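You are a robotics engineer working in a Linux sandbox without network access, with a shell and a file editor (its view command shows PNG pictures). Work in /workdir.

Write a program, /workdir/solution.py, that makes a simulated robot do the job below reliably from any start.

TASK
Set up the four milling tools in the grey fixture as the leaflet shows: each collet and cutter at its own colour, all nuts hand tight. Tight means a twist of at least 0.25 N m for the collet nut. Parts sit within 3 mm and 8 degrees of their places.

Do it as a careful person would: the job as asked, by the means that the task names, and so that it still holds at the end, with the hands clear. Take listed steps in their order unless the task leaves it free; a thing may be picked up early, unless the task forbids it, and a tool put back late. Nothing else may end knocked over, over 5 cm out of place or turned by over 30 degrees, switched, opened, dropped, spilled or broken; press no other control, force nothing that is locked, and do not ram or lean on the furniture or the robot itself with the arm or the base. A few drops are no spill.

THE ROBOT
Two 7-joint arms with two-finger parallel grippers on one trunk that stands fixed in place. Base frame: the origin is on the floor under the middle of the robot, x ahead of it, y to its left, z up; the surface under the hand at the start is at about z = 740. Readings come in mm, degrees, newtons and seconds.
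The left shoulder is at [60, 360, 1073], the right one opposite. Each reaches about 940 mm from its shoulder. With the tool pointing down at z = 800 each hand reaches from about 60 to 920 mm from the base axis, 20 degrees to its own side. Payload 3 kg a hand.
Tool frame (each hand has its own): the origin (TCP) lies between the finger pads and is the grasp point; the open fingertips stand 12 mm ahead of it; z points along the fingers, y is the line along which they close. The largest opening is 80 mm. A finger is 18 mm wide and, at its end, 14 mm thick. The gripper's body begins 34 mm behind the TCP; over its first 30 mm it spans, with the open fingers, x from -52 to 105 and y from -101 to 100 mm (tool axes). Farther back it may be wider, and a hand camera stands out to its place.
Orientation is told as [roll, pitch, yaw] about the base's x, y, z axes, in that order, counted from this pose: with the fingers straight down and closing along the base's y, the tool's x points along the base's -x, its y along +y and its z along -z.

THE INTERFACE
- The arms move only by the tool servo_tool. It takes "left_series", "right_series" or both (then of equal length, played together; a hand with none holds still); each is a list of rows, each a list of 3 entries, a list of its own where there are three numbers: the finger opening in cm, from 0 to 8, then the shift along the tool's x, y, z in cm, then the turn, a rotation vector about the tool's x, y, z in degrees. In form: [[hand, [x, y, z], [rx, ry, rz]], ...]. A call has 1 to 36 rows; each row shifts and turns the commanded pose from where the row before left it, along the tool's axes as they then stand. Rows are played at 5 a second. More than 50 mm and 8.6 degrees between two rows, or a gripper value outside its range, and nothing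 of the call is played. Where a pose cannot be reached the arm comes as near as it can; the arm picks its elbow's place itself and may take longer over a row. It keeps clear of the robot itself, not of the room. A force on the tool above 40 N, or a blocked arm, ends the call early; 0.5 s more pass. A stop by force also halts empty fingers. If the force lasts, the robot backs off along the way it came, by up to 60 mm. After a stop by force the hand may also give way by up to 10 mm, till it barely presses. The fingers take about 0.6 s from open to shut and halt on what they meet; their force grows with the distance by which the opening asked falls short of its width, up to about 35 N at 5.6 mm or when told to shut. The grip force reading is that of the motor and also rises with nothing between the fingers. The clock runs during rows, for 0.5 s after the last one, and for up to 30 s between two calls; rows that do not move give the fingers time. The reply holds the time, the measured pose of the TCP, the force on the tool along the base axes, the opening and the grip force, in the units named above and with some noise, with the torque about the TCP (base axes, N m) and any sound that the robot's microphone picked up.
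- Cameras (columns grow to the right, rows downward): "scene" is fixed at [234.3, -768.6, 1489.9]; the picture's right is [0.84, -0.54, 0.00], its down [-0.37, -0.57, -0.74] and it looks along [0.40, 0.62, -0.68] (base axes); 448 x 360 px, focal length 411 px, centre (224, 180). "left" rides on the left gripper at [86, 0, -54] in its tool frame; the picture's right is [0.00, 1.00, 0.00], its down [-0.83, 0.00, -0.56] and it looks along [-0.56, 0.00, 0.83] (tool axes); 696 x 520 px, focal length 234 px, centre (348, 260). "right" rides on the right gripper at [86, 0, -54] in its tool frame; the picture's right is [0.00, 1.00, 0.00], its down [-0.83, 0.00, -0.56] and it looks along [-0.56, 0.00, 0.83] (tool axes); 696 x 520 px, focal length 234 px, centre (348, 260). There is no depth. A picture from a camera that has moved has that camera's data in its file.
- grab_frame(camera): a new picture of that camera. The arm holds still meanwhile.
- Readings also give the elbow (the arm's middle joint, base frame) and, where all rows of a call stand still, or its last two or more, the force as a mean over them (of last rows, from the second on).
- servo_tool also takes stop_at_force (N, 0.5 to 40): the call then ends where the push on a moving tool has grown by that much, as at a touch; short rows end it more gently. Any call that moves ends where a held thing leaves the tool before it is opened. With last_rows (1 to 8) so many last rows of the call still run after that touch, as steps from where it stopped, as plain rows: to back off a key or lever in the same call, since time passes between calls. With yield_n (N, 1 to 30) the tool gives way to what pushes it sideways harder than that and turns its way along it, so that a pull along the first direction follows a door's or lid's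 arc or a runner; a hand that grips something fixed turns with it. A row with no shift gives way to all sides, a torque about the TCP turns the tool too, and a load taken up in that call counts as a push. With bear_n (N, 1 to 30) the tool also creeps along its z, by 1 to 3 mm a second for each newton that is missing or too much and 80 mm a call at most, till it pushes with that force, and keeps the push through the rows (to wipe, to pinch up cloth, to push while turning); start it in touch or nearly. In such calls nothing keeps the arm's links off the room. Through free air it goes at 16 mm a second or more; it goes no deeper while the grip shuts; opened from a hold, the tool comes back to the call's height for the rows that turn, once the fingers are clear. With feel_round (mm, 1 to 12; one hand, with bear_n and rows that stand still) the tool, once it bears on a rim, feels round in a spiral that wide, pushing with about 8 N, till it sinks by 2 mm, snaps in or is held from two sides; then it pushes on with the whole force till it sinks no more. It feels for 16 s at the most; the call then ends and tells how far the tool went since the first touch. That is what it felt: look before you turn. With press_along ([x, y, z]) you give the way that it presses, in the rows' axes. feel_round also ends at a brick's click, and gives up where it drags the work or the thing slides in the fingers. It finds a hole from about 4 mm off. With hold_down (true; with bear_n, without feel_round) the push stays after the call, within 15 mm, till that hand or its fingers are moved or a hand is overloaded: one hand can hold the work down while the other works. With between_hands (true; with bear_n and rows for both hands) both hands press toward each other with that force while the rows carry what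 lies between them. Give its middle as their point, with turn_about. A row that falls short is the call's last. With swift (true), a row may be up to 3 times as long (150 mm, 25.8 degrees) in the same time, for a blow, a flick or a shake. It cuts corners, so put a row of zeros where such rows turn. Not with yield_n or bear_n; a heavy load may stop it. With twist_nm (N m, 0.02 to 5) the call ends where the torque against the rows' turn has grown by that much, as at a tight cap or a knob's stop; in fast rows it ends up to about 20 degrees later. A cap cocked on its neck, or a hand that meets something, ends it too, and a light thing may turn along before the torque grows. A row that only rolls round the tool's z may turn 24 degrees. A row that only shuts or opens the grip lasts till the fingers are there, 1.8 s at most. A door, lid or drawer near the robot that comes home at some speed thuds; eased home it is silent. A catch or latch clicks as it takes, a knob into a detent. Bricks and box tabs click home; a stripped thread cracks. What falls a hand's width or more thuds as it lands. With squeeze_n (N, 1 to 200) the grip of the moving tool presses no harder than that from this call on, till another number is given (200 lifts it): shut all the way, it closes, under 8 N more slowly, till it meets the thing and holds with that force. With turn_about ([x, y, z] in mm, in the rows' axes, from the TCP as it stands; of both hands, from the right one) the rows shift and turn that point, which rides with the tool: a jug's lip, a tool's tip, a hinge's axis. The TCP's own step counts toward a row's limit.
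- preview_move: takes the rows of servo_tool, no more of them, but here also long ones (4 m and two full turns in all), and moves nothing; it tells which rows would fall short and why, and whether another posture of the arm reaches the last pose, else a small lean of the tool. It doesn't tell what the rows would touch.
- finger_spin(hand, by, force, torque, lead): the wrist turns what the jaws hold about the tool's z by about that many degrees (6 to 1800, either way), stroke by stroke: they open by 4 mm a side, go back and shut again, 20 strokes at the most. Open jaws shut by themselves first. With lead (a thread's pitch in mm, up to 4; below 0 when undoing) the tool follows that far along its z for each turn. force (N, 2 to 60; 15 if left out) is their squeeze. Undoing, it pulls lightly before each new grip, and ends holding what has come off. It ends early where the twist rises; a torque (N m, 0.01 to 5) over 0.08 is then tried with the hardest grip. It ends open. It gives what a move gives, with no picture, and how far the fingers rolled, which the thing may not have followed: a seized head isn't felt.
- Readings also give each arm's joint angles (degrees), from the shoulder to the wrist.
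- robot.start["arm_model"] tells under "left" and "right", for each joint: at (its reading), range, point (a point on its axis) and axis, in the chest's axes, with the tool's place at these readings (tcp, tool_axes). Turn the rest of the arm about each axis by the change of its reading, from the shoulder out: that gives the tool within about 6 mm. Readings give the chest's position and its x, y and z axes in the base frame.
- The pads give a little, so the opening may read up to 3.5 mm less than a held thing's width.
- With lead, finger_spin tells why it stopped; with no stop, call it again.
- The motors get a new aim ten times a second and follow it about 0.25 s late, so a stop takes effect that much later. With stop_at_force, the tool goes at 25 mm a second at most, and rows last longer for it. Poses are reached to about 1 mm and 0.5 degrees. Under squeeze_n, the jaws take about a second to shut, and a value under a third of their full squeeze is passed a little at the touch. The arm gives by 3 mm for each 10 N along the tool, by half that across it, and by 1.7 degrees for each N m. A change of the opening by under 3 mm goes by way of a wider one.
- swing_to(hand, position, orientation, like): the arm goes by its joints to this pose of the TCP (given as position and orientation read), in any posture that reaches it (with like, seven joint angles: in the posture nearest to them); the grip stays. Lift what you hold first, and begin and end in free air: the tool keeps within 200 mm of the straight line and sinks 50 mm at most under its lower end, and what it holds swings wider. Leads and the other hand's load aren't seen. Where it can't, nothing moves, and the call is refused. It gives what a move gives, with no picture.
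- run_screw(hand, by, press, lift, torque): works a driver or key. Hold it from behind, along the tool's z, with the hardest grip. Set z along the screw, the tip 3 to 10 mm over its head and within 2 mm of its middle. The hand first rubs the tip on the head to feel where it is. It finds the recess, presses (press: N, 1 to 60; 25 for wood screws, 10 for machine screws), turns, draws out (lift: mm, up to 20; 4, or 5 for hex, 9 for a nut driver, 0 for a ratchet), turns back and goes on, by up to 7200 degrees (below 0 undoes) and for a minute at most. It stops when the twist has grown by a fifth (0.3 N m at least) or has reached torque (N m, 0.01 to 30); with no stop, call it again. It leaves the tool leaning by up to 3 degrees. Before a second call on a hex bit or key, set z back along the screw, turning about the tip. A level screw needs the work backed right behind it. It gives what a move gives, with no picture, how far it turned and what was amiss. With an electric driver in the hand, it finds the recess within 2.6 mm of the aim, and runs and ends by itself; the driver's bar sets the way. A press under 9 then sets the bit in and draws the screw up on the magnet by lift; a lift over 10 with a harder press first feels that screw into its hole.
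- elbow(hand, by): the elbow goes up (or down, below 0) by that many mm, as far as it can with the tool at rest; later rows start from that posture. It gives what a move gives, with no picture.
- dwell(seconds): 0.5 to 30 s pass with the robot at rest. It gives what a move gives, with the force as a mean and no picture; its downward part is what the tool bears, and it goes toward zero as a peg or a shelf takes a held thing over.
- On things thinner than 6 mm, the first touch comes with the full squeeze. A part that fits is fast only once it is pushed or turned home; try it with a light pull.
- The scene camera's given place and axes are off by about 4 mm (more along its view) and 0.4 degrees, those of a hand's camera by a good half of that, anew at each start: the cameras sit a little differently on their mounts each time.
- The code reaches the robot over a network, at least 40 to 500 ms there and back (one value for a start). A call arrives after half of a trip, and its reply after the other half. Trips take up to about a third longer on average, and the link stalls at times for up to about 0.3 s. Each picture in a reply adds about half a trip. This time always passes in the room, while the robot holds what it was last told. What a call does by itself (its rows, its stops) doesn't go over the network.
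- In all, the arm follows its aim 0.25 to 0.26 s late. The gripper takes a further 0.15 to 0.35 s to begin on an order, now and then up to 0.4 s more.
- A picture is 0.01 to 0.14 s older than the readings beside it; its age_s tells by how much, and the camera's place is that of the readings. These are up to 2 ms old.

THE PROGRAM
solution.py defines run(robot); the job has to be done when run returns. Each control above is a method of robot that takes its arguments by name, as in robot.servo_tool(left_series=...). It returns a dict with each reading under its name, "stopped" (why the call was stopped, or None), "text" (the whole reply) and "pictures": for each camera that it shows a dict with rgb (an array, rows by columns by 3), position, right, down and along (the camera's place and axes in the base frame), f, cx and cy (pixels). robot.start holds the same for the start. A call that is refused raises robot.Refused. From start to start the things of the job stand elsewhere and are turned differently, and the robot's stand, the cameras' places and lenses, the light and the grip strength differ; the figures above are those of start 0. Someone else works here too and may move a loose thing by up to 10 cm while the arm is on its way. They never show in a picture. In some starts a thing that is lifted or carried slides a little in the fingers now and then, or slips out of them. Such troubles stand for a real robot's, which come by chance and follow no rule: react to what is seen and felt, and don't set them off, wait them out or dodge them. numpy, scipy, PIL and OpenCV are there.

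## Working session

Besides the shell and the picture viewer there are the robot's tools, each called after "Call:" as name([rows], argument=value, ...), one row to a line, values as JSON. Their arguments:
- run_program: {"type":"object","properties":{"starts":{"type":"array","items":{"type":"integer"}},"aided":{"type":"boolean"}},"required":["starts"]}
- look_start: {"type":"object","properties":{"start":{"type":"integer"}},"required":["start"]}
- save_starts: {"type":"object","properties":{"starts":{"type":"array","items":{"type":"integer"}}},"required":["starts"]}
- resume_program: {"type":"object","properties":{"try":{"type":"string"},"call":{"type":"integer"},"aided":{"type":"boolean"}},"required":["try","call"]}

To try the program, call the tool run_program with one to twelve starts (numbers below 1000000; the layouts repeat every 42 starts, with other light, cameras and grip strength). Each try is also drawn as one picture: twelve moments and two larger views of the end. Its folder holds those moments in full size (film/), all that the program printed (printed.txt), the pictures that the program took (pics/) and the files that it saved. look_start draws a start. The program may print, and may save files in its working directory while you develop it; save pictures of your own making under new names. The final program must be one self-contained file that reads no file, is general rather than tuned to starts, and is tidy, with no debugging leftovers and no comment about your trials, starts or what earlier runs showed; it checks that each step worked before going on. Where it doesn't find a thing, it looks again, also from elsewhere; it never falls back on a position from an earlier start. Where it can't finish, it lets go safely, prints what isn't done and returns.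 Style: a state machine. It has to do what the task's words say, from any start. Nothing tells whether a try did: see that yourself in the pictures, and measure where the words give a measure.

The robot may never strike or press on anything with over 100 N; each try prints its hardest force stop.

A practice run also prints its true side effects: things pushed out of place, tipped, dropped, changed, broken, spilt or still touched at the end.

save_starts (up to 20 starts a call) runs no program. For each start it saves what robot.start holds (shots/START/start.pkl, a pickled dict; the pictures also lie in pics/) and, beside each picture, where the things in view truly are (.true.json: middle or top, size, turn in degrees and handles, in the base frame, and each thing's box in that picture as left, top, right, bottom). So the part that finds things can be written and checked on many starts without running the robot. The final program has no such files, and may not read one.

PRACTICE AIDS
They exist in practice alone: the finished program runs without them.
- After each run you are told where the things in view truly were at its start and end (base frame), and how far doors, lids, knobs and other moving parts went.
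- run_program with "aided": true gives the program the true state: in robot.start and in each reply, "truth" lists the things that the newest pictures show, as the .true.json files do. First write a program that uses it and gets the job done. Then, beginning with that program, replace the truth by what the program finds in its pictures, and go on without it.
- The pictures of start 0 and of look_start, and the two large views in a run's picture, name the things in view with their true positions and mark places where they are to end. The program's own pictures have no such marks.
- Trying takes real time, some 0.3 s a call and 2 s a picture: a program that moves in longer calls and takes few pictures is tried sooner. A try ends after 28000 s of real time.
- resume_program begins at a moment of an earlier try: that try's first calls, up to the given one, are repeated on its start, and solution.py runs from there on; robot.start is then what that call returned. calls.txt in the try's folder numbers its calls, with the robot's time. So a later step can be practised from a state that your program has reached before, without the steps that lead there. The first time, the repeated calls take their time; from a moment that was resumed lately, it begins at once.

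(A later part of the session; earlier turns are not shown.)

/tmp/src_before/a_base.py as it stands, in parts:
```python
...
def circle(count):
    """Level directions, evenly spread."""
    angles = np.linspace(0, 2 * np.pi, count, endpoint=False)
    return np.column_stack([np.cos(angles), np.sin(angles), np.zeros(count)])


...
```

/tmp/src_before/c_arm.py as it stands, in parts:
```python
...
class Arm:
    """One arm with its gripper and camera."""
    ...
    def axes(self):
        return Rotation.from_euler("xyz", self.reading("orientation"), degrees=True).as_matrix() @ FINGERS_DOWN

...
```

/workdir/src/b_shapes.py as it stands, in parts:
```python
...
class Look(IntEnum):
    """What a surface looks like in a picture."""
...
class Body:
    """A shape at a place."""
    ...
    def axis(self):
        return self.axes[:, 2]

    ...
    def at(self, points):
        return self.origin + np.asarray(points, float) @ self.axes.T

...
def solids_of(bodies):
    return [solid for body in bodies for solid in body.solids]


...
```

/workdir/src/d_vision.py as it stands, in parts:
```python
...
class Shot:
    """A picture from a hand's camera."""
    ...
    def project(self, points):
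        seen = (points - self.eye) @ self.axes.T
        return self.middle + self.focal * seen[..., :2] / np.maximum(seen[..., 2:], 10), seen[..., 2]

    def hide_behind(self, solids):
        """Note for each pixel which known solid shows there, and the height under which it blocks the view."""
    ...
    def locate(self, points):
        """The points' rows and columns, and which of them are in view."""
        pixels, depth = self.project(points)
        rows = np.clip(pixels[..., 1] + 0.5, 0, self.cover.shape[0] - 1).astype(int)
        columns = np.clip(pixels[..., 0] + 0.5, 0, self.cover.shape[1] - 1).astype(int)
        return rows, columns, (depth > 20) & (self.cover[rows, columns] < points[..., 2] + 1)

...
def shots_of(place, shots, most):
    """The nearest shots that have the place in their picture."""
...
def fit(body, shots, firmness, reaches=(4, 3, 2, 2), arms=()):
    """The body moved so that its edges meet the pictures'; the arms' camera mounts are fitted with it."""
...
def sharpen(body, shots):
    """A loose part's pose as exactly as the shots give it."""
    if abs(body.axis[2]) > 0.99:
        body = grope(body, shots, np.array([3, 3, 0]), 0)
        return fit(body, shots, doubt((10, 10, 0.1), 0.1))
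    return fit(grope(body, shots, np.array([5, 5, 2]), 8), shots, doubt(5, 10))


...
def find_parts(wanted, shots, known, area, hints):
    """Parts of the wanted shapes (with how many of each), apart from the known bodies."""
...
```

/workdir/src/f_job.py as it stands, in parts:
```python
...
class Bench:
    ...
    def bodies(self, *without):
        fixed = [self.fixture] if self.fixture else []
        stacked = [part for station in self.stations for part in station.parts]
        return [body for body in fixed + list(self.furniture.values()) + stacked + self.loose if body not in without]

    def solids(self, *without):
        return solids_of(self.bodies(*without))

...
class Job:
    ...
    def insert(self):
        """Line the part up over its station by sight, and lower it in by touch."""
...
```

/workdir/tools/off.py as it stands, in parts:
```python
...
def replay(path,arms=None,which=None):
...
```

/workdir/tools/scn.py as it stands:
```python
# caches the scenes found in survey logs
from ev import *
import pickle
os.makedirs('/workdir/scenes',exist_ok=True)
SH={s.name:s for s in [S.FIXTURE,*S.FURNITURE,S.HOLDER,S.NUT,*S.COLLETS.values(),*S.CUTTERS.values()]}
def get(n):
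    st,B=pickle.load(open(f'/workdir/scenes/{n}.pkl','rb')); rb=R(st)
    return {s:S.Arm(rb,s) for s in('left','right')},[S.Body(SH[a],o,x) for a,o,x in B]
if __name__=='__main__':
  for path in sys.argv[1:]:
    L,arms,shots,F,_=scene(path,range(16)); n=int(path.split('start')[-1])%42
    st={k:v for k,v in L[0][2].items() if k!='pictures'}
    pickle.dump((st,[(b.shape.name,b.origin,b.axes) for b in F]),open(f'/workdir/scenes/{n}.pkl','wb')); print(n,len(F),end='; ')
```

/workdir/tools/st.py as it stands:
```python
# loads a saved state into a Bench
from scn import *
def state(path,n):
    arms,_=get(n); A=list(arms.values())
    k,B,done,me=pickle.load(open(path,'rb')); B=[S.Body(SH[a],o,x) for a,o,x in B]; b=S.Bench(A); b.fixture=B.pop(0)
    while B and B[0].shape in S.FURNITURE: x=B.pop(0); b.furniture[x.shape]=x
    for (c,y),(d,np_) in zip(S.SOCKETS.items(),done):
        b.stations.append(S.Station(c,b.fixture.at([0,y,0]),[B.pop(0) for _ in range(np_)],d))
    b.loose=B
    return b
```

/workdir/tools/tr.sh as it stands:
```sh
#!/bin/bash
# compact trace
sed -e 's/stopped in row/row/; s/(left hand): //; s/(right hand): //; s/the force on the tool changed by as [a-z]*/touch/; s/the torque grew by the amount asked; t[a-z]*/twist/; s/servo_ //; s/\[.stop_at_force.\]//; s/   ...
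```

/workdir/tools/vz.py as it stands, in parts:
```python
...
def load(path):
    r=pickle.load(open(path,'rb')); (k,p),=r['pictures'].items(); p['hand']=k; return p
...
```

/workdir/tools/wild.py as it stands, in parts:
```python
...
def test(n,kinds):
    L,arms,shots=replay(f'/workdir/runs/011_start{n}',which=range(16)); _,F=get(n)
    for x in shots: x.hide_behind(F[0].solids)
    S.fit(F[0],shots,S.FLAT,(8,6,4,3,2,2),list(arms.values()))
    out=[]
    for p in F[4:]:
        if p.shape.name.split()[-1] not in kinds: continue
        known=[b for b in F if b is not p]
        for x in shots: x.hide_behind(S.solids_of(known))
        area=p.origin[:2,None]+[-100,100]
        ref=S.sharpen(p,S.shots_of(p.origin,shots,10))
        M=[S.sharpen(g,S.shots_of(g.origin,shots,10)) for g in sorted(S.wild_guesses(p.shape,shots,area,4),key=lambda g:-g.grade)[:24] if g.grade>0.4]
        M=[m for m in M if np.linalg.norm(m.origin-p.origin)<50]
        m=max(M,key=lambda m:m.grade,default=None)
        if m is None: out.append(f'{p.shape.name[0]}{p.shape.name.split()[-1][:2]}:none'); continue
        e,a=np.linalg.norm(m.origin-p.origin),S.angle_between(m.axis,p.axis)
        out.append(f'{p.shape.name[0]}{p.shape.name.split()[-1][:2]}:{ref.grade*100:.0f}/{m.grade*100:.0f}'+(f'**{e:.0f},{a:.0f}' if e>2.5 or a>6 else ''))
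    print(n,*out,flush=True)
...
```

```bash
cd /workdir; ls runs/028_start46 | head -20; tools/tr.sh runs/028_start46 | grep -v -E "touch z| see #|put_down$" | cut -c1-140
```

```text
calls.txt
cases.pkl
film
film.png
log.pkl
pics
printed.txt
reviews.pkl
solution.py
trace.txt
#0 t=925 green collet [-212.8 -126.9 17. ] tilt 180 cost 38 w22 aside 110
 rests [ 425.9 -138.9 749.8] 0.64 err [-0.1 -0.9 -1.2] tilt 84.0/83
#26 t=973 green collet [-203.7 -118.3 9.8] tilt 84 cost 7 w24 direct
 DROP f=0.56 [-94.6 -82.1 178.6]
 LANDED #64 green collet rel [-83.6 -77.4 11. ] tilt 83 yaw 93.0 seen e=3.5 a=20 g=0.54 VISIONFAIL
#64 t=1039 nut [-216.1 9.7 12.5] tilt 180 cost 35 w42 aside 110
 rests [448.5 -17.6 762.4] 0.49 err [-0.5 0.4 1.4] tilt 92.7/90
#92 t=1096 nut [-181.2 3. 22.4] tilt 93 cost 8 w42 direct
 DROP f=0.00 [-216.8 9.1 61.8]
 LANDED #128 nut rel [-232.6 -24.4 21. ] tilt 90 yaw -26.0 seen e=0.9 a=1 g=0.55 
#128 t=1166 nut [-233.3 -23.8 21.2] tilt 91 cost 4 w42 direct
 DROP f=0.55 [-97.1 78.4 222.4]
 LANDED #165 nut rel [-96.6 77.6 12. ] tilt 0 yaw 104.0 seen e=1.5 a=0 g=0.65 
#165 t=1235 yellow collet [ -70.4 -216.3 17. ] tilt 0 cost 1 w24 direct
 DROP f=0.74 [-18.5 -21.8 178.9]
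 LANDED #202 yellow collet rel [-94.6 -14.4 11. ] tilt 83 yaw -177.0 seen e=1.7 a=2 g=0.52 
#202 t=1300 yellow collet [-95.9 -13.4 10.5] tilt 81 cost 16 w34 aside 84
 rests [421.1 -39.2 751. ] 0.61 err [-0.9 0.8 0. ] tilt 86.3/83
#231 t=1353 yellow collet [-208.6 -18.6 11.1] tilt 86 cost 5 w24 direct
 DROP f=0.59 [-28.8 -61.1 179.5]
 LANDED #267 yellow collet rel [-70.6 -95.4 17. ] tilt 111 yaw 38.0 seen e=1.0 a=2 g=0.58 
#267 t=1415 yellow collet [-71.5 -95. 16.9] tilt 109 cost inf STUCK
#267 t=1415 blue cutter [ 59.5 -373. 40.9] tilt 0 cost 0 w16 direct
 DROP f=0.26 [ 43.7 -311.4 206.7]
 LANDED #299 blue cutter rel [ 43.4 -312.4 54. ] tilt 0 yaw 179.0 seen e=1.1 a=0 g=0.54 
#299 t=1465 blue cutter [ 42.7 -311.9 55.7] tilt 0 cost 0 w16 direct
 DROP f=0.83 [ 9.6 -177.8 206.2]
 LANDED #330 blue cutter rel [ 9.4 -178.4 46. ] tilt 0 yaw -168.0 seen e=1.0 a=0 g=0.59 
#330 t=1516 yellow cutter [ 119.4 -374.2 40.9] tilt 0 cost 0 w14 direct
 DROP f=0.33 [ 79.6 -234.6 207.2]
 LANDED #363 yellow cutter rel [ 78.4 -235.4 35. ] tilt 0 yaw 179.0 seen e=1.4 a=0 g=0.67 
#363 t=1567 green collet [-84.9 -75.3 13.6] tilt 103 cost inf STUCK
#363 t=1567 red cutter [ -0.5 -372.6 41. ] tilt 0 cost 0 w12 direct
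 DROP f=0.00 [ -0.9 -372.7 104.2]
 LANDED #394 red cutter rel [ 13.4 -321.4 25. ] tilt 86 yaw 36.0 seen e=0.9 a=0 g=0.70 
#394 t=1617 red cutter [ 13. -319.1 25. ] tilt 86 cost 9 w12 direct
 DROP f=0.00 [ -0.4 -372.2 107.7]
 LANDED #428 red cutter rel [ -7.6 -364.4 25. ] tilt 86 yaw 139.0 seen e=0.9 a=1 g=0.70 
#428 t=1672 red cutter [ -9.8 -365.6 24.8] tilt 85 cost 10 w12 aside 87
 rests [418.8 -40.8 745.7] 0.71 err [-1.3 0.6 0.5] tilt 85.3/86
#453 t=1714 red cutter [-210.9 -20.2 5.7] tilt 85 cost 6 w12 direct
 DROP f=0.25 [ -0.5 -246.3 207.2]
 LANDED #489 red cutter rel [ -17.6 -264.4 5. ] tilt 86 yaw -60.0 seen e=1.4 a=1 g=0.71 
#489 t=1774 red cutter [ -20.6 -265. 4.6] tilt 85 cost 50 w60 aside 50
 rests [404.8 -35.3 745.9] 0.67 err [-1.1 0.4 0.9] tilt 88.3/86
#516 t=1820 red cutter [-224.8 -14.7 5.9] tilt 88 cost 7 w12 direct
 DROP f=0.64 [ -0.7 -46.4 207.1]
 LANDED #548 red cutter rel [ 99.4 -14.4 5. ] tilt 86 yaw 83.0 seen e=1.4 a=1 g=0.72 
#548 t=1878 red cutter [ 96.5 -13.6 4.1] tilt 87 cost inf STUCK
#548 t=1878 green cutter [ -60.4 -371.6 41. ] tilt 0 cost 0 w11 direct
 DROP f=0.00 [ -60.9 -371.2 89.5]
 LANDED #580 green cutter rel [ -15.6 -473.4 6. ] tilt 89 yaw -19.0 seen e=1.9 a=2 g=0.66 
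#580 t=1930 green cutter [ -16.9 -473.1 4.5] tilt 87 cost 9 w11 direct
 DROP f=0.00 [ -59.8 -372.4 94.7]
 LANDED #615 green cutter rel [ -50.6 -379.4 48. ] tilt 19 yaw -57.0 seen e=1.3 a=0 g=0.61 
#615 t=1986 yellow cutter [ 77.8 -234.3 35. ] tilt 0 cost 0 w14 direct
 DROP f=0.40 [ 71.4 -205. 207. ]
 LANDED #648 yellow cutter rel [ 71.4 -205.4 36. ] tilt 0 yaw -148.0 seen e=0.9 a=0 g=0.67 
#648 t=2041 nut [-250.5 141.7 12.5] tilt 0 cost 2 w42 direct
 DROP f=0.00 [-250.3 141.9 64.8]
 LANDED #682 nut rel [-249.6 143.6 12. ] tilt 0 yaw 143.0 seen e=1.2 a=0 g=0.65 
#682 t=2096 nut [-250.1 142.6 12.4] tilt 0 cost 2 w42 direct
 DROP f=0.67 [-82.1 -44.5 221.2]
 LANDED #718 yellow collet rel [ -77.6 -124.4 11. ] tilt 83 yaw 40.0 seen e=29.5 a=26 g=0.64 VISIONFAIL
 LANDED #736 green collet rel [-96.6 -83.4 11. ] tilt 83 yaw 99.0 seen e=1.8 a=1 g=0.58 
 LANDED #754 blue collet rel [ -81.6 -151.4 17. ] tilt 0 yaw 174.0 seen e=1.3 a=0 g=0.63 
 LANDED #772 nut rel [-134.6 -23.4 13. ] tilt 180 yaw -68.0 seen e=1.3 a=0 g=0.60 
#772 t=2246 red collet [ 109.6 -146. 17.1] tilt 0 cost 1 w24 direct
 DROP f=0.75 [ 26.5 66.8 178.6]
 LANDED #796 red collet rel [191.4 138.6 17. ] tilt 180 yaw -177.0 seen e=0.9 a=0 g=0.69 
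#796 t=2283 red collet [191.8 137.8 17. ] tilt 180 cost 41 w22 aside 110
 #803 row 5 the arm was blocked (forearm on somethin z 802.3 F [-0.5, 0.0, 0.4] w 38.5 
 SETBACK the hand touched something above the red collet
 NOT IN TRUTH red collet
#807 t=2299 red collet [191.8 137.8 17. ] tilt 180 cost 43 w22 aside 110
 SETBACK there is no way to set the red collet down
 SETBACK there is no way to set the red collet down
 LANDED #828 red collet rel [192.4 138.6 17. ] tilt 180 yaw -177.0 seen e=1.1 a=0 g=0.70 
#828 t=2329 red collet [192. 137.6 17. ] tilt 180 cost 43 w22 aside 110
 rests [410.4 55.4 750.1] 0.58 err [ 0.4 -0.6 -0.9] tilt 83.5/83
#856 t=2374 red collet [-219.3 76. 10.1] tilt 83 cost 7 w24 direct
 DROP f=0.00 [ 110.6 -144.9 92.2]
 LANDED #894 red collet rel [ 109.4 -145.4 17. ] tilt 0 yaw -115.0 seen e=0.5 a=0 g=0.63 
#894 t=2443 red collet [ 108.9 -145.1 17. ] tilt 0 cost 1 w24 direct
 DROP f=0.00 [ 109.8 -145.7 90.2]
 LANDED #926 red collet rel [ 112.4 -146.4 17. ] tilt 0 yaw -115.0 seen e=1.3 a=0 g=0.61 
#926 t=2493 red collet [ 111.6 -145.4 17. ] tilt 0 cost 1 w24 direct
 DROP f=0.00 [ 110. -146.4 71. ]
 LANDED #958 red collet rel [ 112.4 -146.4 17. ] tilt 0 yaw -114.0 seen e=1.3 a=0 g=0.62 
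#958 t=2545 nut [ 82.4 -51.5 12.6] tilt 0 cost 6 w42 direct
 DROP f=0.47 [ 43.9 -91. 222.7]
 LANDED #992 nut rel [ 93.4 -90.4 13. ] tilt 180 yaw -104.0 seen e=0.7 a=180 g=0.61 VISIONFAIL
#992 t=2598 nut [-135.7 -22.9 12.5] tilt 180 cost 35 w42 aside 110
 rests [429.8 -19.1 762.1] 0.54 err [-0.2 0.9 1.1] tilt 89.9/90
#1021 t=2652 nut [-199.8 1.5 22.1] tilt 90 cost 4 w42 direct
 DROP f=0.40 [-149.9 139.2 221.9]
 LANDED #1058 nut rel [-149.6 137.6 13. ] tilt 180 yaw -154.0 seen e=0.8 a=180 g=0.61 VISIONFAIL
#1058 t=2723 nut [-150. 137. 12.6] tilt 0 cost 2 w42 direct
 DROP f=0.00 [-250.6 142. 60.5]
 LANDED #1091 nut rel [-249.6 143.6 13. ] tilt 180 yaw -154.0 seen e=0.7 a=180 g=0.61 VISIONFAIL
#1091 t=2770 green cutter [ -52. -379.6 48. ] tilt 19 cost 1 w11 direct
 DROP f=0.60 [ -24.8 -175.5 207.2]
 LANDED #1125 green cutter rel [ -20.6 -218.4 11. ] tilt 98 yaw 143.0 seen e=1.6 a=1 g=0.63 
#1125 t=2826 nut [ 93.7 -90.1 12.5] tilt 0 cost 3 w42 direct
 DROP f=0.74 [ 20.8 87.4 221.7]
 LANDED #1155 nut rel [ 125.4 -117.4 21. ] tilt 90 yaw -119.0 seen e=1.6 a=1 g=0.61 
#1155 t=2872 nut [ 124. -116.7 20.5] tilt 91 cost 26 w33 aside 90
 rests [418.3 -22.2 762.8] 0.55 err [-0.7 -0.2 1.8] tilt 90.8/90
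#1183 t=2925 nut [-211.4 -1.6 22.8] tilt 91 cost 7 w42 direct
 DROP f=0.00 [ 82. -51.7 96.4]
 LANDED #1219 nut rel [ 80.4 -50.4 13. ] tilt 180 yaw 154.0 seen e=1.6 a=0 g=0.60 
#1219 t=2994 nut [ 79.1 -49.4 12.5] tilt 180 cost 40 w42 aside 110
 rests [430.5 -17.4 762.7] 0.51 err [-0.5 1.6 1.7] tilt 89.5/90
#1245 t=3039 nut [-199.1 3.2 22.7] tilt 89 cost 7 w42 direct
 DROP f=0.89 [ 8.7 -45.9 222.3]
 LANDED #1280 nut rel [ 9.4 -43.4 145. ] tilt 180 yaw 84.0 seen e=99.0 a=99 g=0.00 VISIONFAIL
#1280 t=3104 green cutter [ -21.2 -217.1 10.3] tilt 97 cost 8 w11 aside 87
 rests [416.1 -19.9 746.4] 0.78 err [-0.9 0.1 0.4] tilt 88.1/89
#1307 t=3149 green cutter [-213.6 0.7 6.4] tilt 88 cost 8 w11 direct
 DROP f=0.00 [ -60.9 -371.8 83.9]
 LANDED #1347 green cutter rel [ -61.6 -448.4 6. ] tilt 89 yaw -129.0 seen e=1.8 a=2 g=0.66 
#1347 t=3219 blue cutter [ 9.4 -177.5 46.6] tilt 0 cost 5 w16 direct
 DROP f=0.64 [ 20.9 -221.2 207.1]
 LANDED #1379 blue cutter rel [ -8.6 -222.4 7. ] tilt 88 yaw -113.0 seen e=1.7 a=1 g=0.67 
#1379 t=3270 blue cutter [ -10.6 -220.9 7.4] tilt 87 cost 16 w69 aside 87
 rests [418.9 -26.6 748.5] 0.72 err [-1.1 0.6 1.5] tilt 86.3/88
#1405 t=3312 blue cutter [-210.8 -6. 8.5] tilt 86 cost 5 w16 direct
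 DROP f=0.00 [ 59.2 -372.9 88.1]
 LANDED #1442 blue cutter rel [ 16.4 -472.4 7. ] tilt 88 yaw 45.0 seen e=1.9 a=4 g=0.66 
#1442 t=3373 blue collet [ -82.7 -150.6 17. ] tilt 0 cost 2 w24 direct
 DROP f=0.15 [ -66.1 -144.5 179. ]
 LANDED #1475 blue collet rel [ -80.6 -220.4 11. ] tilt 83 yaw 22.0 seen e=1.2 a=1 g=0.61 
#1475 t=3425 blue collet [ -81.1 -219.3 10.8] tilt 82 cost 6 w24 direct
 DROP f=0.00 [ -78. -145.7 68.8]
 LANDED #1513 blue collet rel [ -98.6 -182.4 11. ] tilt 83 yaw 158.0 seen e=0.8 a=0 g=0.60 
end #1513 t=3490 setbacks 0
```

View /workdir/runs/028_start46/film.png

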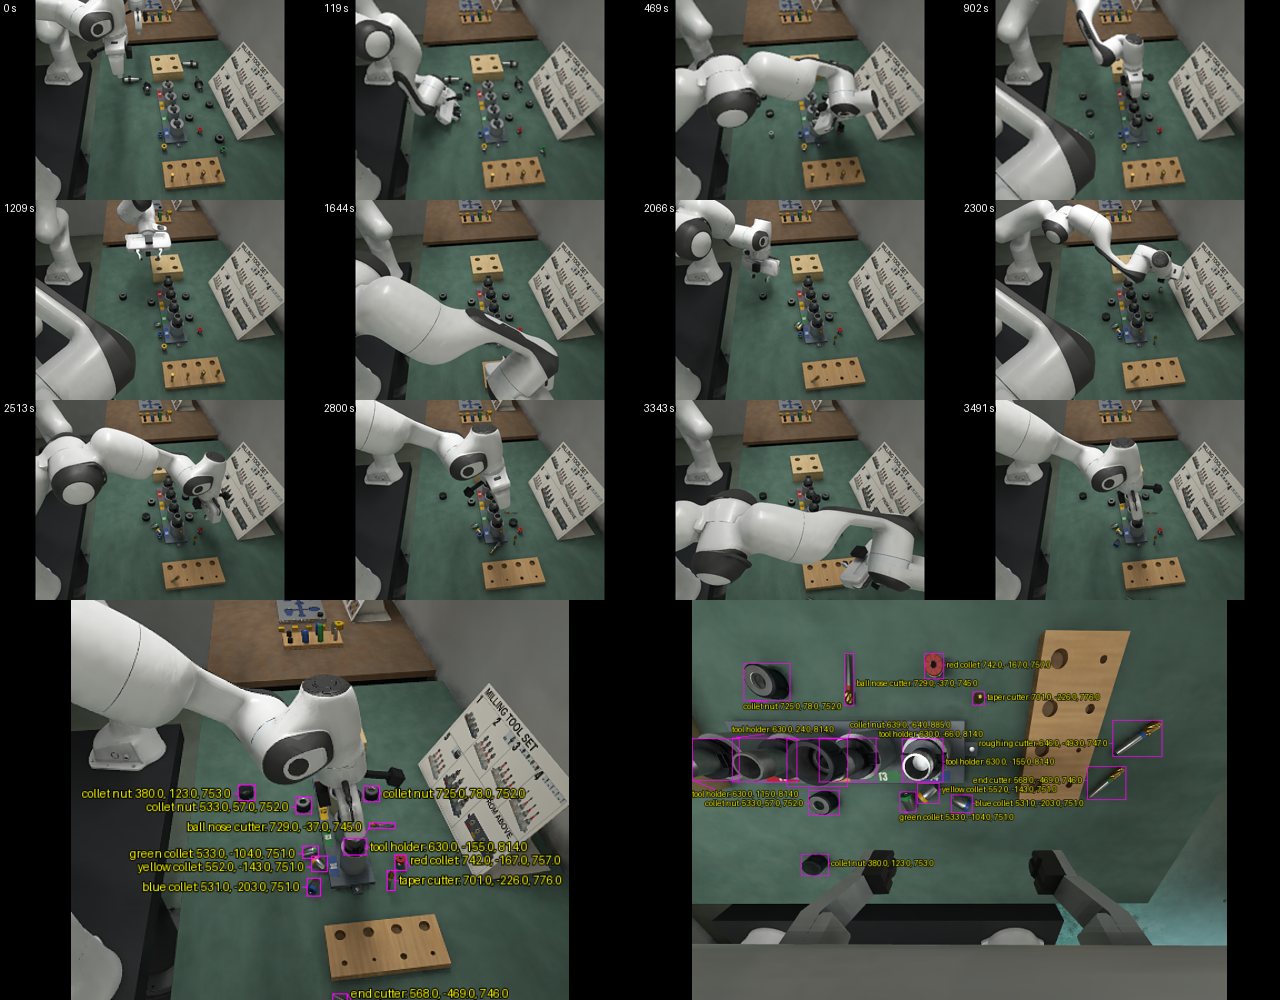

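```bash
cd /workdir/tools && cat > /tmp/x1.py <<'EOF'
import sys; sys.path.insert(0,'/workdir/tools')
from st import *
# cut the nut landings out of the big log
L=log('/workdir/runs/028_start46'); print(len(L))
ends=[128,165,682,772,992,1058,1091,1155,1219,1280,64,718,267,202]
idx=[i for i,(n,k,r) in enumerate(L) if n=='grab_frame']
out={}
for e in ends:
    ii=[i for i in idx if e-19<i<=e and L[i][1]['camera']!='scene'][-5:]
    out[e]=[(L[i][1]['camera'],{k:v for k,v in L[i-1][2].items() if k not in('pictures','truth')},L[i][2]['pictures'][L[i][1]['camera']],L[i][2].get('truth')) for i in ii]
pickle.dump(({k:v for k,v in L[0][2].items() if k!='pictures'},out),open('/tmp/land.pkl','wb'))
for i in range(797,812):
    n,k,r=L[i]; print(i,n,r.get('stopped'),[ (s,r.get(s+'_joint angles'),r.get(s+'_position')) for s in('left','right') if s+'_series' in k or k.get('hand')==s])
EOF
python3 /tmp/x1.py; cat > land.py <<'EOF'
from st import *
ST,LAND=pickle.load(open('/tmp/land.pkl','rb'))
def landing(e):
    rb=R(ST); arms={s:S.Arm(rb,s) for s in('left','right')}
    for a,m in zip(arms.values(),pickle.load(open('/workdir/runs/026_start46/state0467.pkl','rb'))[3]): a.mount_error=m
    shots=[]
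    for cam,rep,pic,T in LAND[e]:
        arms[cam].reply=rep; sh=S.Shot(arms[cam],pic); sh.rgb=pic['rgb']; shots.append(sh)
    b=state('/workdir/runs/026_start46/state0467.pkl',4); b.loose=[]
    return shots,b
NUTS={128:(-232.6,-24.4,21,90),165:(-96.6,77.6,12,0),682:(-249.6,143.6,12,0),772:(-134.6,-23.4,13,180),992:(93.4,-90.4,13,180),1058:(-149.6,137.6,13,180),1091:(-249.6,143.6,13,180),1155:(125.4,-117.4,21,90),1219:(80.4,-50.4,13,180),1280:(9.4,-43.4,145,180)}
if __name__=='__main__':
    rows=[]
    for e in (165,682,772,992,1058,1091):
        shots,b=landing(e); p=b.fixture.origin+NUTS[e][:3]; row=[]
        for sh in shots:
            u,v=np.round(sh.project(p)[0]).astype(int); im=np.pad(sh.rgb,((40,40),(40,40),(0,0)))[v+10:v+70,u+10:u+70]
            row.append(cv2.resize(im,None,fx=3,fy=3,interpolation=cv2.INTER_CUBIC))
        rows.append(np.hstack(row))
    cv2.imwrite('/workdir/viz/nuts.png',np.vstack(rows)[...,::-1])
EOF
python3 land.py
```

```text
1514
797 swing_to None [('left', [31.3, 64.7, -10.1, 54.3, -34.5, 63.8, -76.6], [817.6, 110.1, 852.1])]
798 servo_tool None [('left', [31.3, 67.5, -10.4, 52.8, -34.9, 62.9, -75.4], [817.1, 110.9, 827.4])]
799 servo_tool None [('left', [31.2, 67.7, -10.4, 52.7, -34.8, 62.9, -75.5], [817.2, 110.9, 826.5])]
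800 grab_frame None []
801 servo_tool None [('left', [31.2, 67.7, -10.4, 52.7, -34.8, 62.9, -75.5], [817.2, 110.8, 826.7])]
802 servo_tool None [('left', [31.0, 71.1, -10.4, 49.8, -34.7, 62.6, -74.9], [817.4, 110.2, 802.9])]
803 servo_tool stopped in row 5 (left hand): the arm was blocked (forearm on something outside); the commanded pose is now the measured one [('left', [30.8, 72.1, -10.4, 48.2, -34.7, 62.1, -74.7], [821.9, 107.3, 802.3])]
804 servo_tool None [('left', [30.8, 72.3, -10.4, 47.9, -34.7, 62.3, -74.7], [822.1, 106.8, 802.5])]
805 servo_tool None [('left', [31.3, 63.9, -10.1, 53.3, -34.7, 64.5, -77.0], [822.3, 106.4, 870.6])]
806 grab_frame None []
807 grab_frame None []
808 servo_tool None [('left', [31.4, 60.9, -9.9, 54.3, -34.6, 66.1, -78.3], [822.4, 106.9, 902.0])]
809 swing_to None [('left', [6.0, 47.1, 13.4, 82.8, 17.2, 27.6, -50.4], [821.5, 117.3, 902.1])]
810 servo_tool None [('left', [5.6, 55.3, 14.6, 80.5, 17.1, 21.8, -53.3], [821.7, 118.1, 827.2])]
811 servo_tool None [('left', [5.6, 55.3, 14.6, 80.5, 17.1, 21.8, -53.3], [821.6, 117.9, 827.0])]
```

View /workdir/viz/nuts.png

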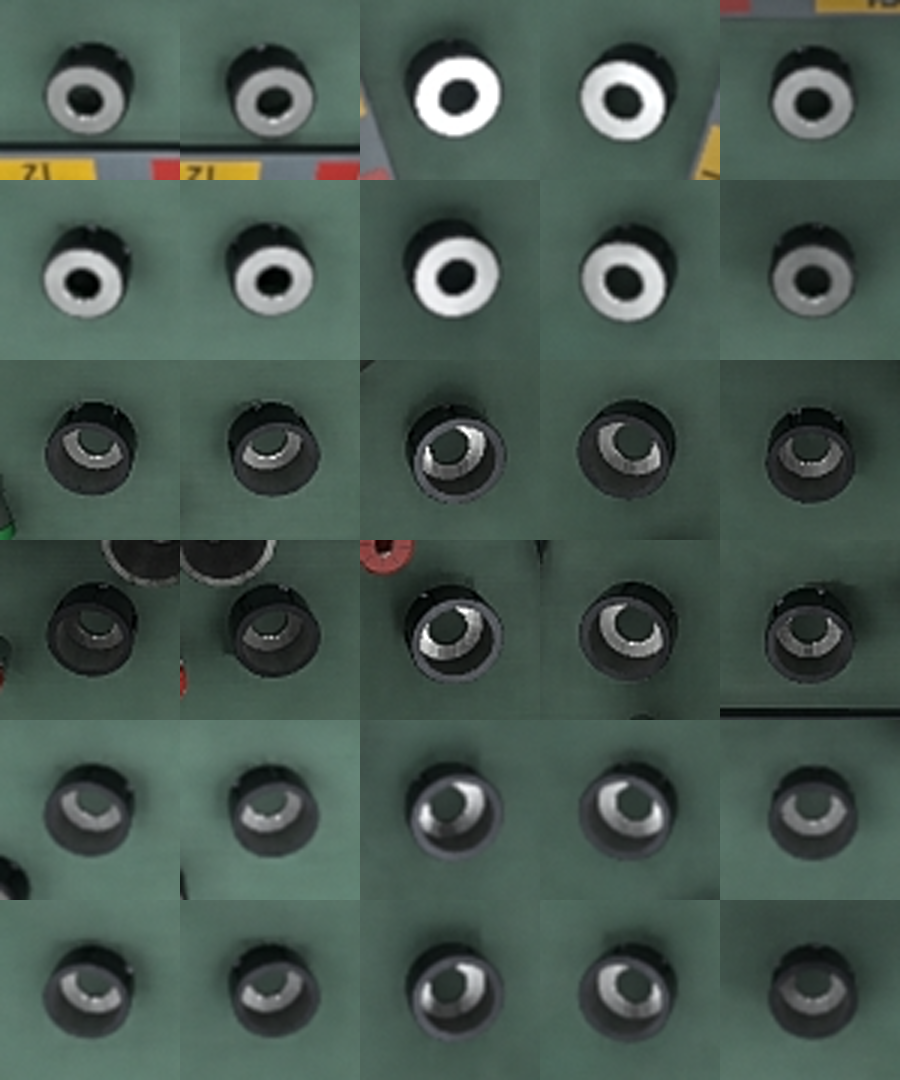

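```bash
cd /workdir/tools && cat > /tmp/x2.py <<'EOF'
import sys; sys.path.insert(0,'/workdir/tools')
from land import *
from dataclasses import replace
def feats(p,shots):
    shots=S.shots_of(p,shots,10)
    up=S.sharpen(S.Body(S.NUT,p,np.eye(3)),shots); dn=S.sharpen(S.Body(S.NUT,p,S.FINGERS_DOWN),shots)
    ring=up.origin+S.UP*12.5+13.6*S.circle(16); v=[]; ev=[]
    for sh in shots:
        r,c,seen=sh.locate(ring)
        if seen.sum()>10:
            t=np.log(sh.rgb.astype(float)+4).mean(axis=2); 
            v.append(np.percentile(t[r,c][seen],30)-np.median(t[sh.looks[...,S.Look.BENCH]>150])); ev.append(np.mean(sh.looks[r,c,S.Look.BLACK][seen])/255)
    return f'{up.grade:.2f}/{dn.grade:.2f} shade {np.median(v):.2f} black {np.mean(ev):.2f}'
for e,t in NUTS.items():
    if t[3]==90 or t[2]>100: continue
    shots,b=landing(e)
    for s in shots: s.hide_behind(b.solids())
    print(e,t[3],feats(np.r_[b.fixture.origin[:2]+t[:2],752.5],shots))
for n in (1,2,4,12,13,15,18,24,32,35,38,41):
    L,arms,shots=replay(f'/workdir/runs/011_start{n}',which=range(16)); _,F=get(n)
    for x in shots: x.hide_behind(F[0].solids)
    S.fit(F[0],shots,S.FLAT,(8,6,4,3,2,2),list(arms.values()))
    for x in shots: x.hide_behind(S.solids_of([b for b in F if b.shape is not S.NUT]))
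    print(n,*[feats(p.origin,shots)+' |' for p in F if p.shape is S.NUT])
EOF
python3 /tmp/x2.py
```

```text
165 0 0.65/0.35 shade 0.52 black 0.00
682 0 0.66/0.35 shade 0.61 black 0.00
772 180 0.59/0.60 shade -0.74 black 0.47
992 180 0.60/0.61 shade -0.69 black 0.56
1058 180 0.61/0.59 shade -0.69 black 0.41
1091 180 0.61/0.61 shade -0.75 black 0.55
1219 180 0.59/0.60 shade -0.66 black 0.53
1 0.70/0.42 shade 0.30 black 0.00 | 0.68/0.41 shade 0.47 black 0.00 | 0.67/0.37 shade 0.60 black 0.00 | 0.66/0.39 shade 0.53 black 0.00 |
2 0.73/0.44 shade 0.27 black 0.00 | 0.74/0.43 shade 0.37 black 0.00 | 0.71/0.45 shade 0.25 black 0.00 | 0.68/0.38 shade 0.71 black 0.00 |
4 0.70/0.44 shade 0.48 black 0.00 | 0.71/0.41 shade 0.27 black 0.00 | 0.69/0.35 shade 0.58 black 0.00 | 0.69/0.41 shade 0.37 black 0.00 |
12 0.73/0.41 shade 0.36 black 0.00 | 0.72/0.44 shade 0.28 black 0.00 | 0.72/0.42 shade 0.35 black 0.00 | 0.70/0.42 shade 0.38 black 0.00 |
13 0.76/0.46 shade 0.26 black 0.00 | 0.75/0.46 shade 0.22 black 0.00 | 0.71/0.40 shade 0.49 black 0.00 | 0.72/0.43 shade 0.48 black 0.00 |
15 0.75/0.47 shade 0.20 black 0.00 | 0.75/0.47 shade 0.21 black 0.00 | 0.73/0.43 shade 0.40 black 0.00 | 0.72/0.43 shade 0.35 black 0.00 |
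18 0.73/0.43 shade 0.31 black 0.00 | 0.71/0.44 shade 0.19 black 0.00 | 0.71/0.41 shade 0.73 black 0.00 | 0.68/0.37 shade 0.64 black 0.00 |
24 0.71/0.48 shade 0.10 black 0.00 | 0.67/0.37 shade 0.43 black 0.00 | 0.65/0.42 shade 0.35 black 0.00 | 0.67/0.42 shade 0.24 black 0.00 |
32 0.75/0.44 shade 0.41 black 0.00 | 0.74/0.40 shade 0.66 black 0.00 | 0.73/0.45 shade 0.24 black 0.00 | 0.71/0.44 shade 0.18 black 0.00 |
35 0.71/0.43 shade 0.29 black 0.00 | 0.71/0.41 shade 0.59 black 0.00 | 0.70/0.42 shade 0.56 black 0.00 | 0.68/0.41 shade 0.63 black 0.00 |
38 0.73/0.43 shade 0.20 black 0.00 | 0.72/0.45 shade 0.18 black 0.00 | 0.70/0.40 shade 0.50 black 0.00 | 0.66/0.37 shade 0.58 black 0.00 |
41 0.78/0.47 shade -0.01 black 0.01 | 0.75/0.44 shade 0.17 black 0.00 | 0.74/0.44 shade 0.36 black 0.00 | 0.72/0.41 shade 0.48 black 0.00 |
```

```bash
cd /workdir/tools && sed -i 's/^ends=.*/ends=[128,165,682,772,992,1058,1091,1155,1219,1280,64,718,267,202,92,1021,1183,1245,26,231,856,736,1475,1513]/; s/\[-5:\]/[-(3 if e in(92,1021,1183,1245,26,231,856) else 5):]/; /^for i in range(797/,$d' /tmp/x1.py && python3 /tmp/x1.py && cat > /tmp/x3.py <<'EOF'
import sys; sys.path.insert(0,'/workdir/tools')
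from land import *
P={128:(397.4,-45,761),1155:(755,-138,761),92:(448.5,-17.6,761),1021:(429.8,-19.1,761),1183:(418.3,-22.2,761),1245:(430.5,-17.4,761)}
rows=[]
for e,p in P.items():
    shots,b=landing(e); p=np.array(p); row=[]
    f=S.find_parts({S.NUT:1},shots,b.bodies(),p[:2,None]+[-60,60],[])[0]
    T=[t for s in LAND[e] for t in s[3] if t['name']=='collet nut' and np.linalg.norm(t['centre']-p)<10][0]
    g=S.sharpen(S.Body(S.NUT,f.origin,f.axes@S.FINGERS_DOWN),shots)
    print(e,f.origin,np.degrees(np.arctan2(f.axis[1],f.axis[0])).round(),round(f.grade,2),'flipped',round(g.grade,2),'truth',T['yaw'],T['tilt'])
    for sh in shots:
        u,v=np.round(sh.project(p)[0]).astype(int); im=np.pad(sh.rgb,((40,40),(40,40),(0,0)))[v+5:v+75,u+5:u+75]
        im=cv2.resize(im,None,fx=2.5,fy=2.5,interpolation=cv2.INTER_CUBIC); q=(sh.project(f.at([0,0,25]))[0]-[u-35,v-35])*2.5
        cv2.circle(im,tuple(int(x) for x in q),3,(255,0,255),-1); row.append(im)
    rows.append(np.hstack(row+[row[0]*0]*(5-len(row))))
cv2.imwrite('/workdir/viz/nuts2.png',np.vstack(rows)[...,::-1])
EOF
python3 /tmp/x3.py
```

```text
1514
128 [396.37 -44.34 761.03] 64.0 0.55 flipped 0.53 truth -26.0 90Traceback (most recent call last):
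  File "/tmp/x3.py", line 6, in <module>
    shots,b=landing(e); p=np.array(p); row=[]
            ~~~~~~~^^^
  File "/workdir/tools/land.py", line 8, in landing
    arms[cam].reply=rep; sh=S.Shot(arms[cam],pic); sh.rgb=pic['rgb']; shots.append(sh)
                            ~~~~~~^^^^^^^^^^^^^^^
  File "/workdir/src/d_vision.py", line 44, in __init__
    self.arm, self.tool = arm, (arm.place, arm.axes)
                                ^^^^^^^^^
  File "/workdir/src/c_arm.py", line 104, in place
    return self.reading("position")
           ~~~~~~~~~~~~^^^^^^^^^^^^
  File "/workdir/src/c_arm.py", line 100, in reading
    return np.array(self.reply[f"{self.side}_{name}"], float)
                    ~~~~~~~~~~^^^^^^^^^^^^^^^^^^^^^^^
KeyError: 'right_position'
```

View /workdir/viz/nuts2.png

```text
The path /workdir/viz/nuts2.png does not exist. Please provide a valid path.
```

```bash
cd /workdir/tools && sed -i "s/    for cam,rep,pic,T in LAND\[e\]:/    for cam,rep,pic,T in LAND[e]:\n        if 'left_position' not in rep: continue/" land.py && python3 /tmp/x3.py
```

```text
128 [396.37 -44.34 761.03] 64.0 0.55 flipped 0.53 truth -26.0 90
1155 [ 753.67 -137.39  760.37] -28.0 0.55 flipped 0.59 truth -119.0 90
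92 [449.55 -16.69 762.22] 33.0 0.5 flipped 0.42 truth 122.0 90
1021 [429.84 -19.14 762.19] 13.0 0.58 flipped 0.49 truth -78.0 90
1183 [418.3  -22.21 762.75] -39.0 0.59 flipped 0.48 truth 50.0 90
1245 [427.83 -18.32 761.83] -5.0 0.48 flipped 0.45 truth 133.0 90
```

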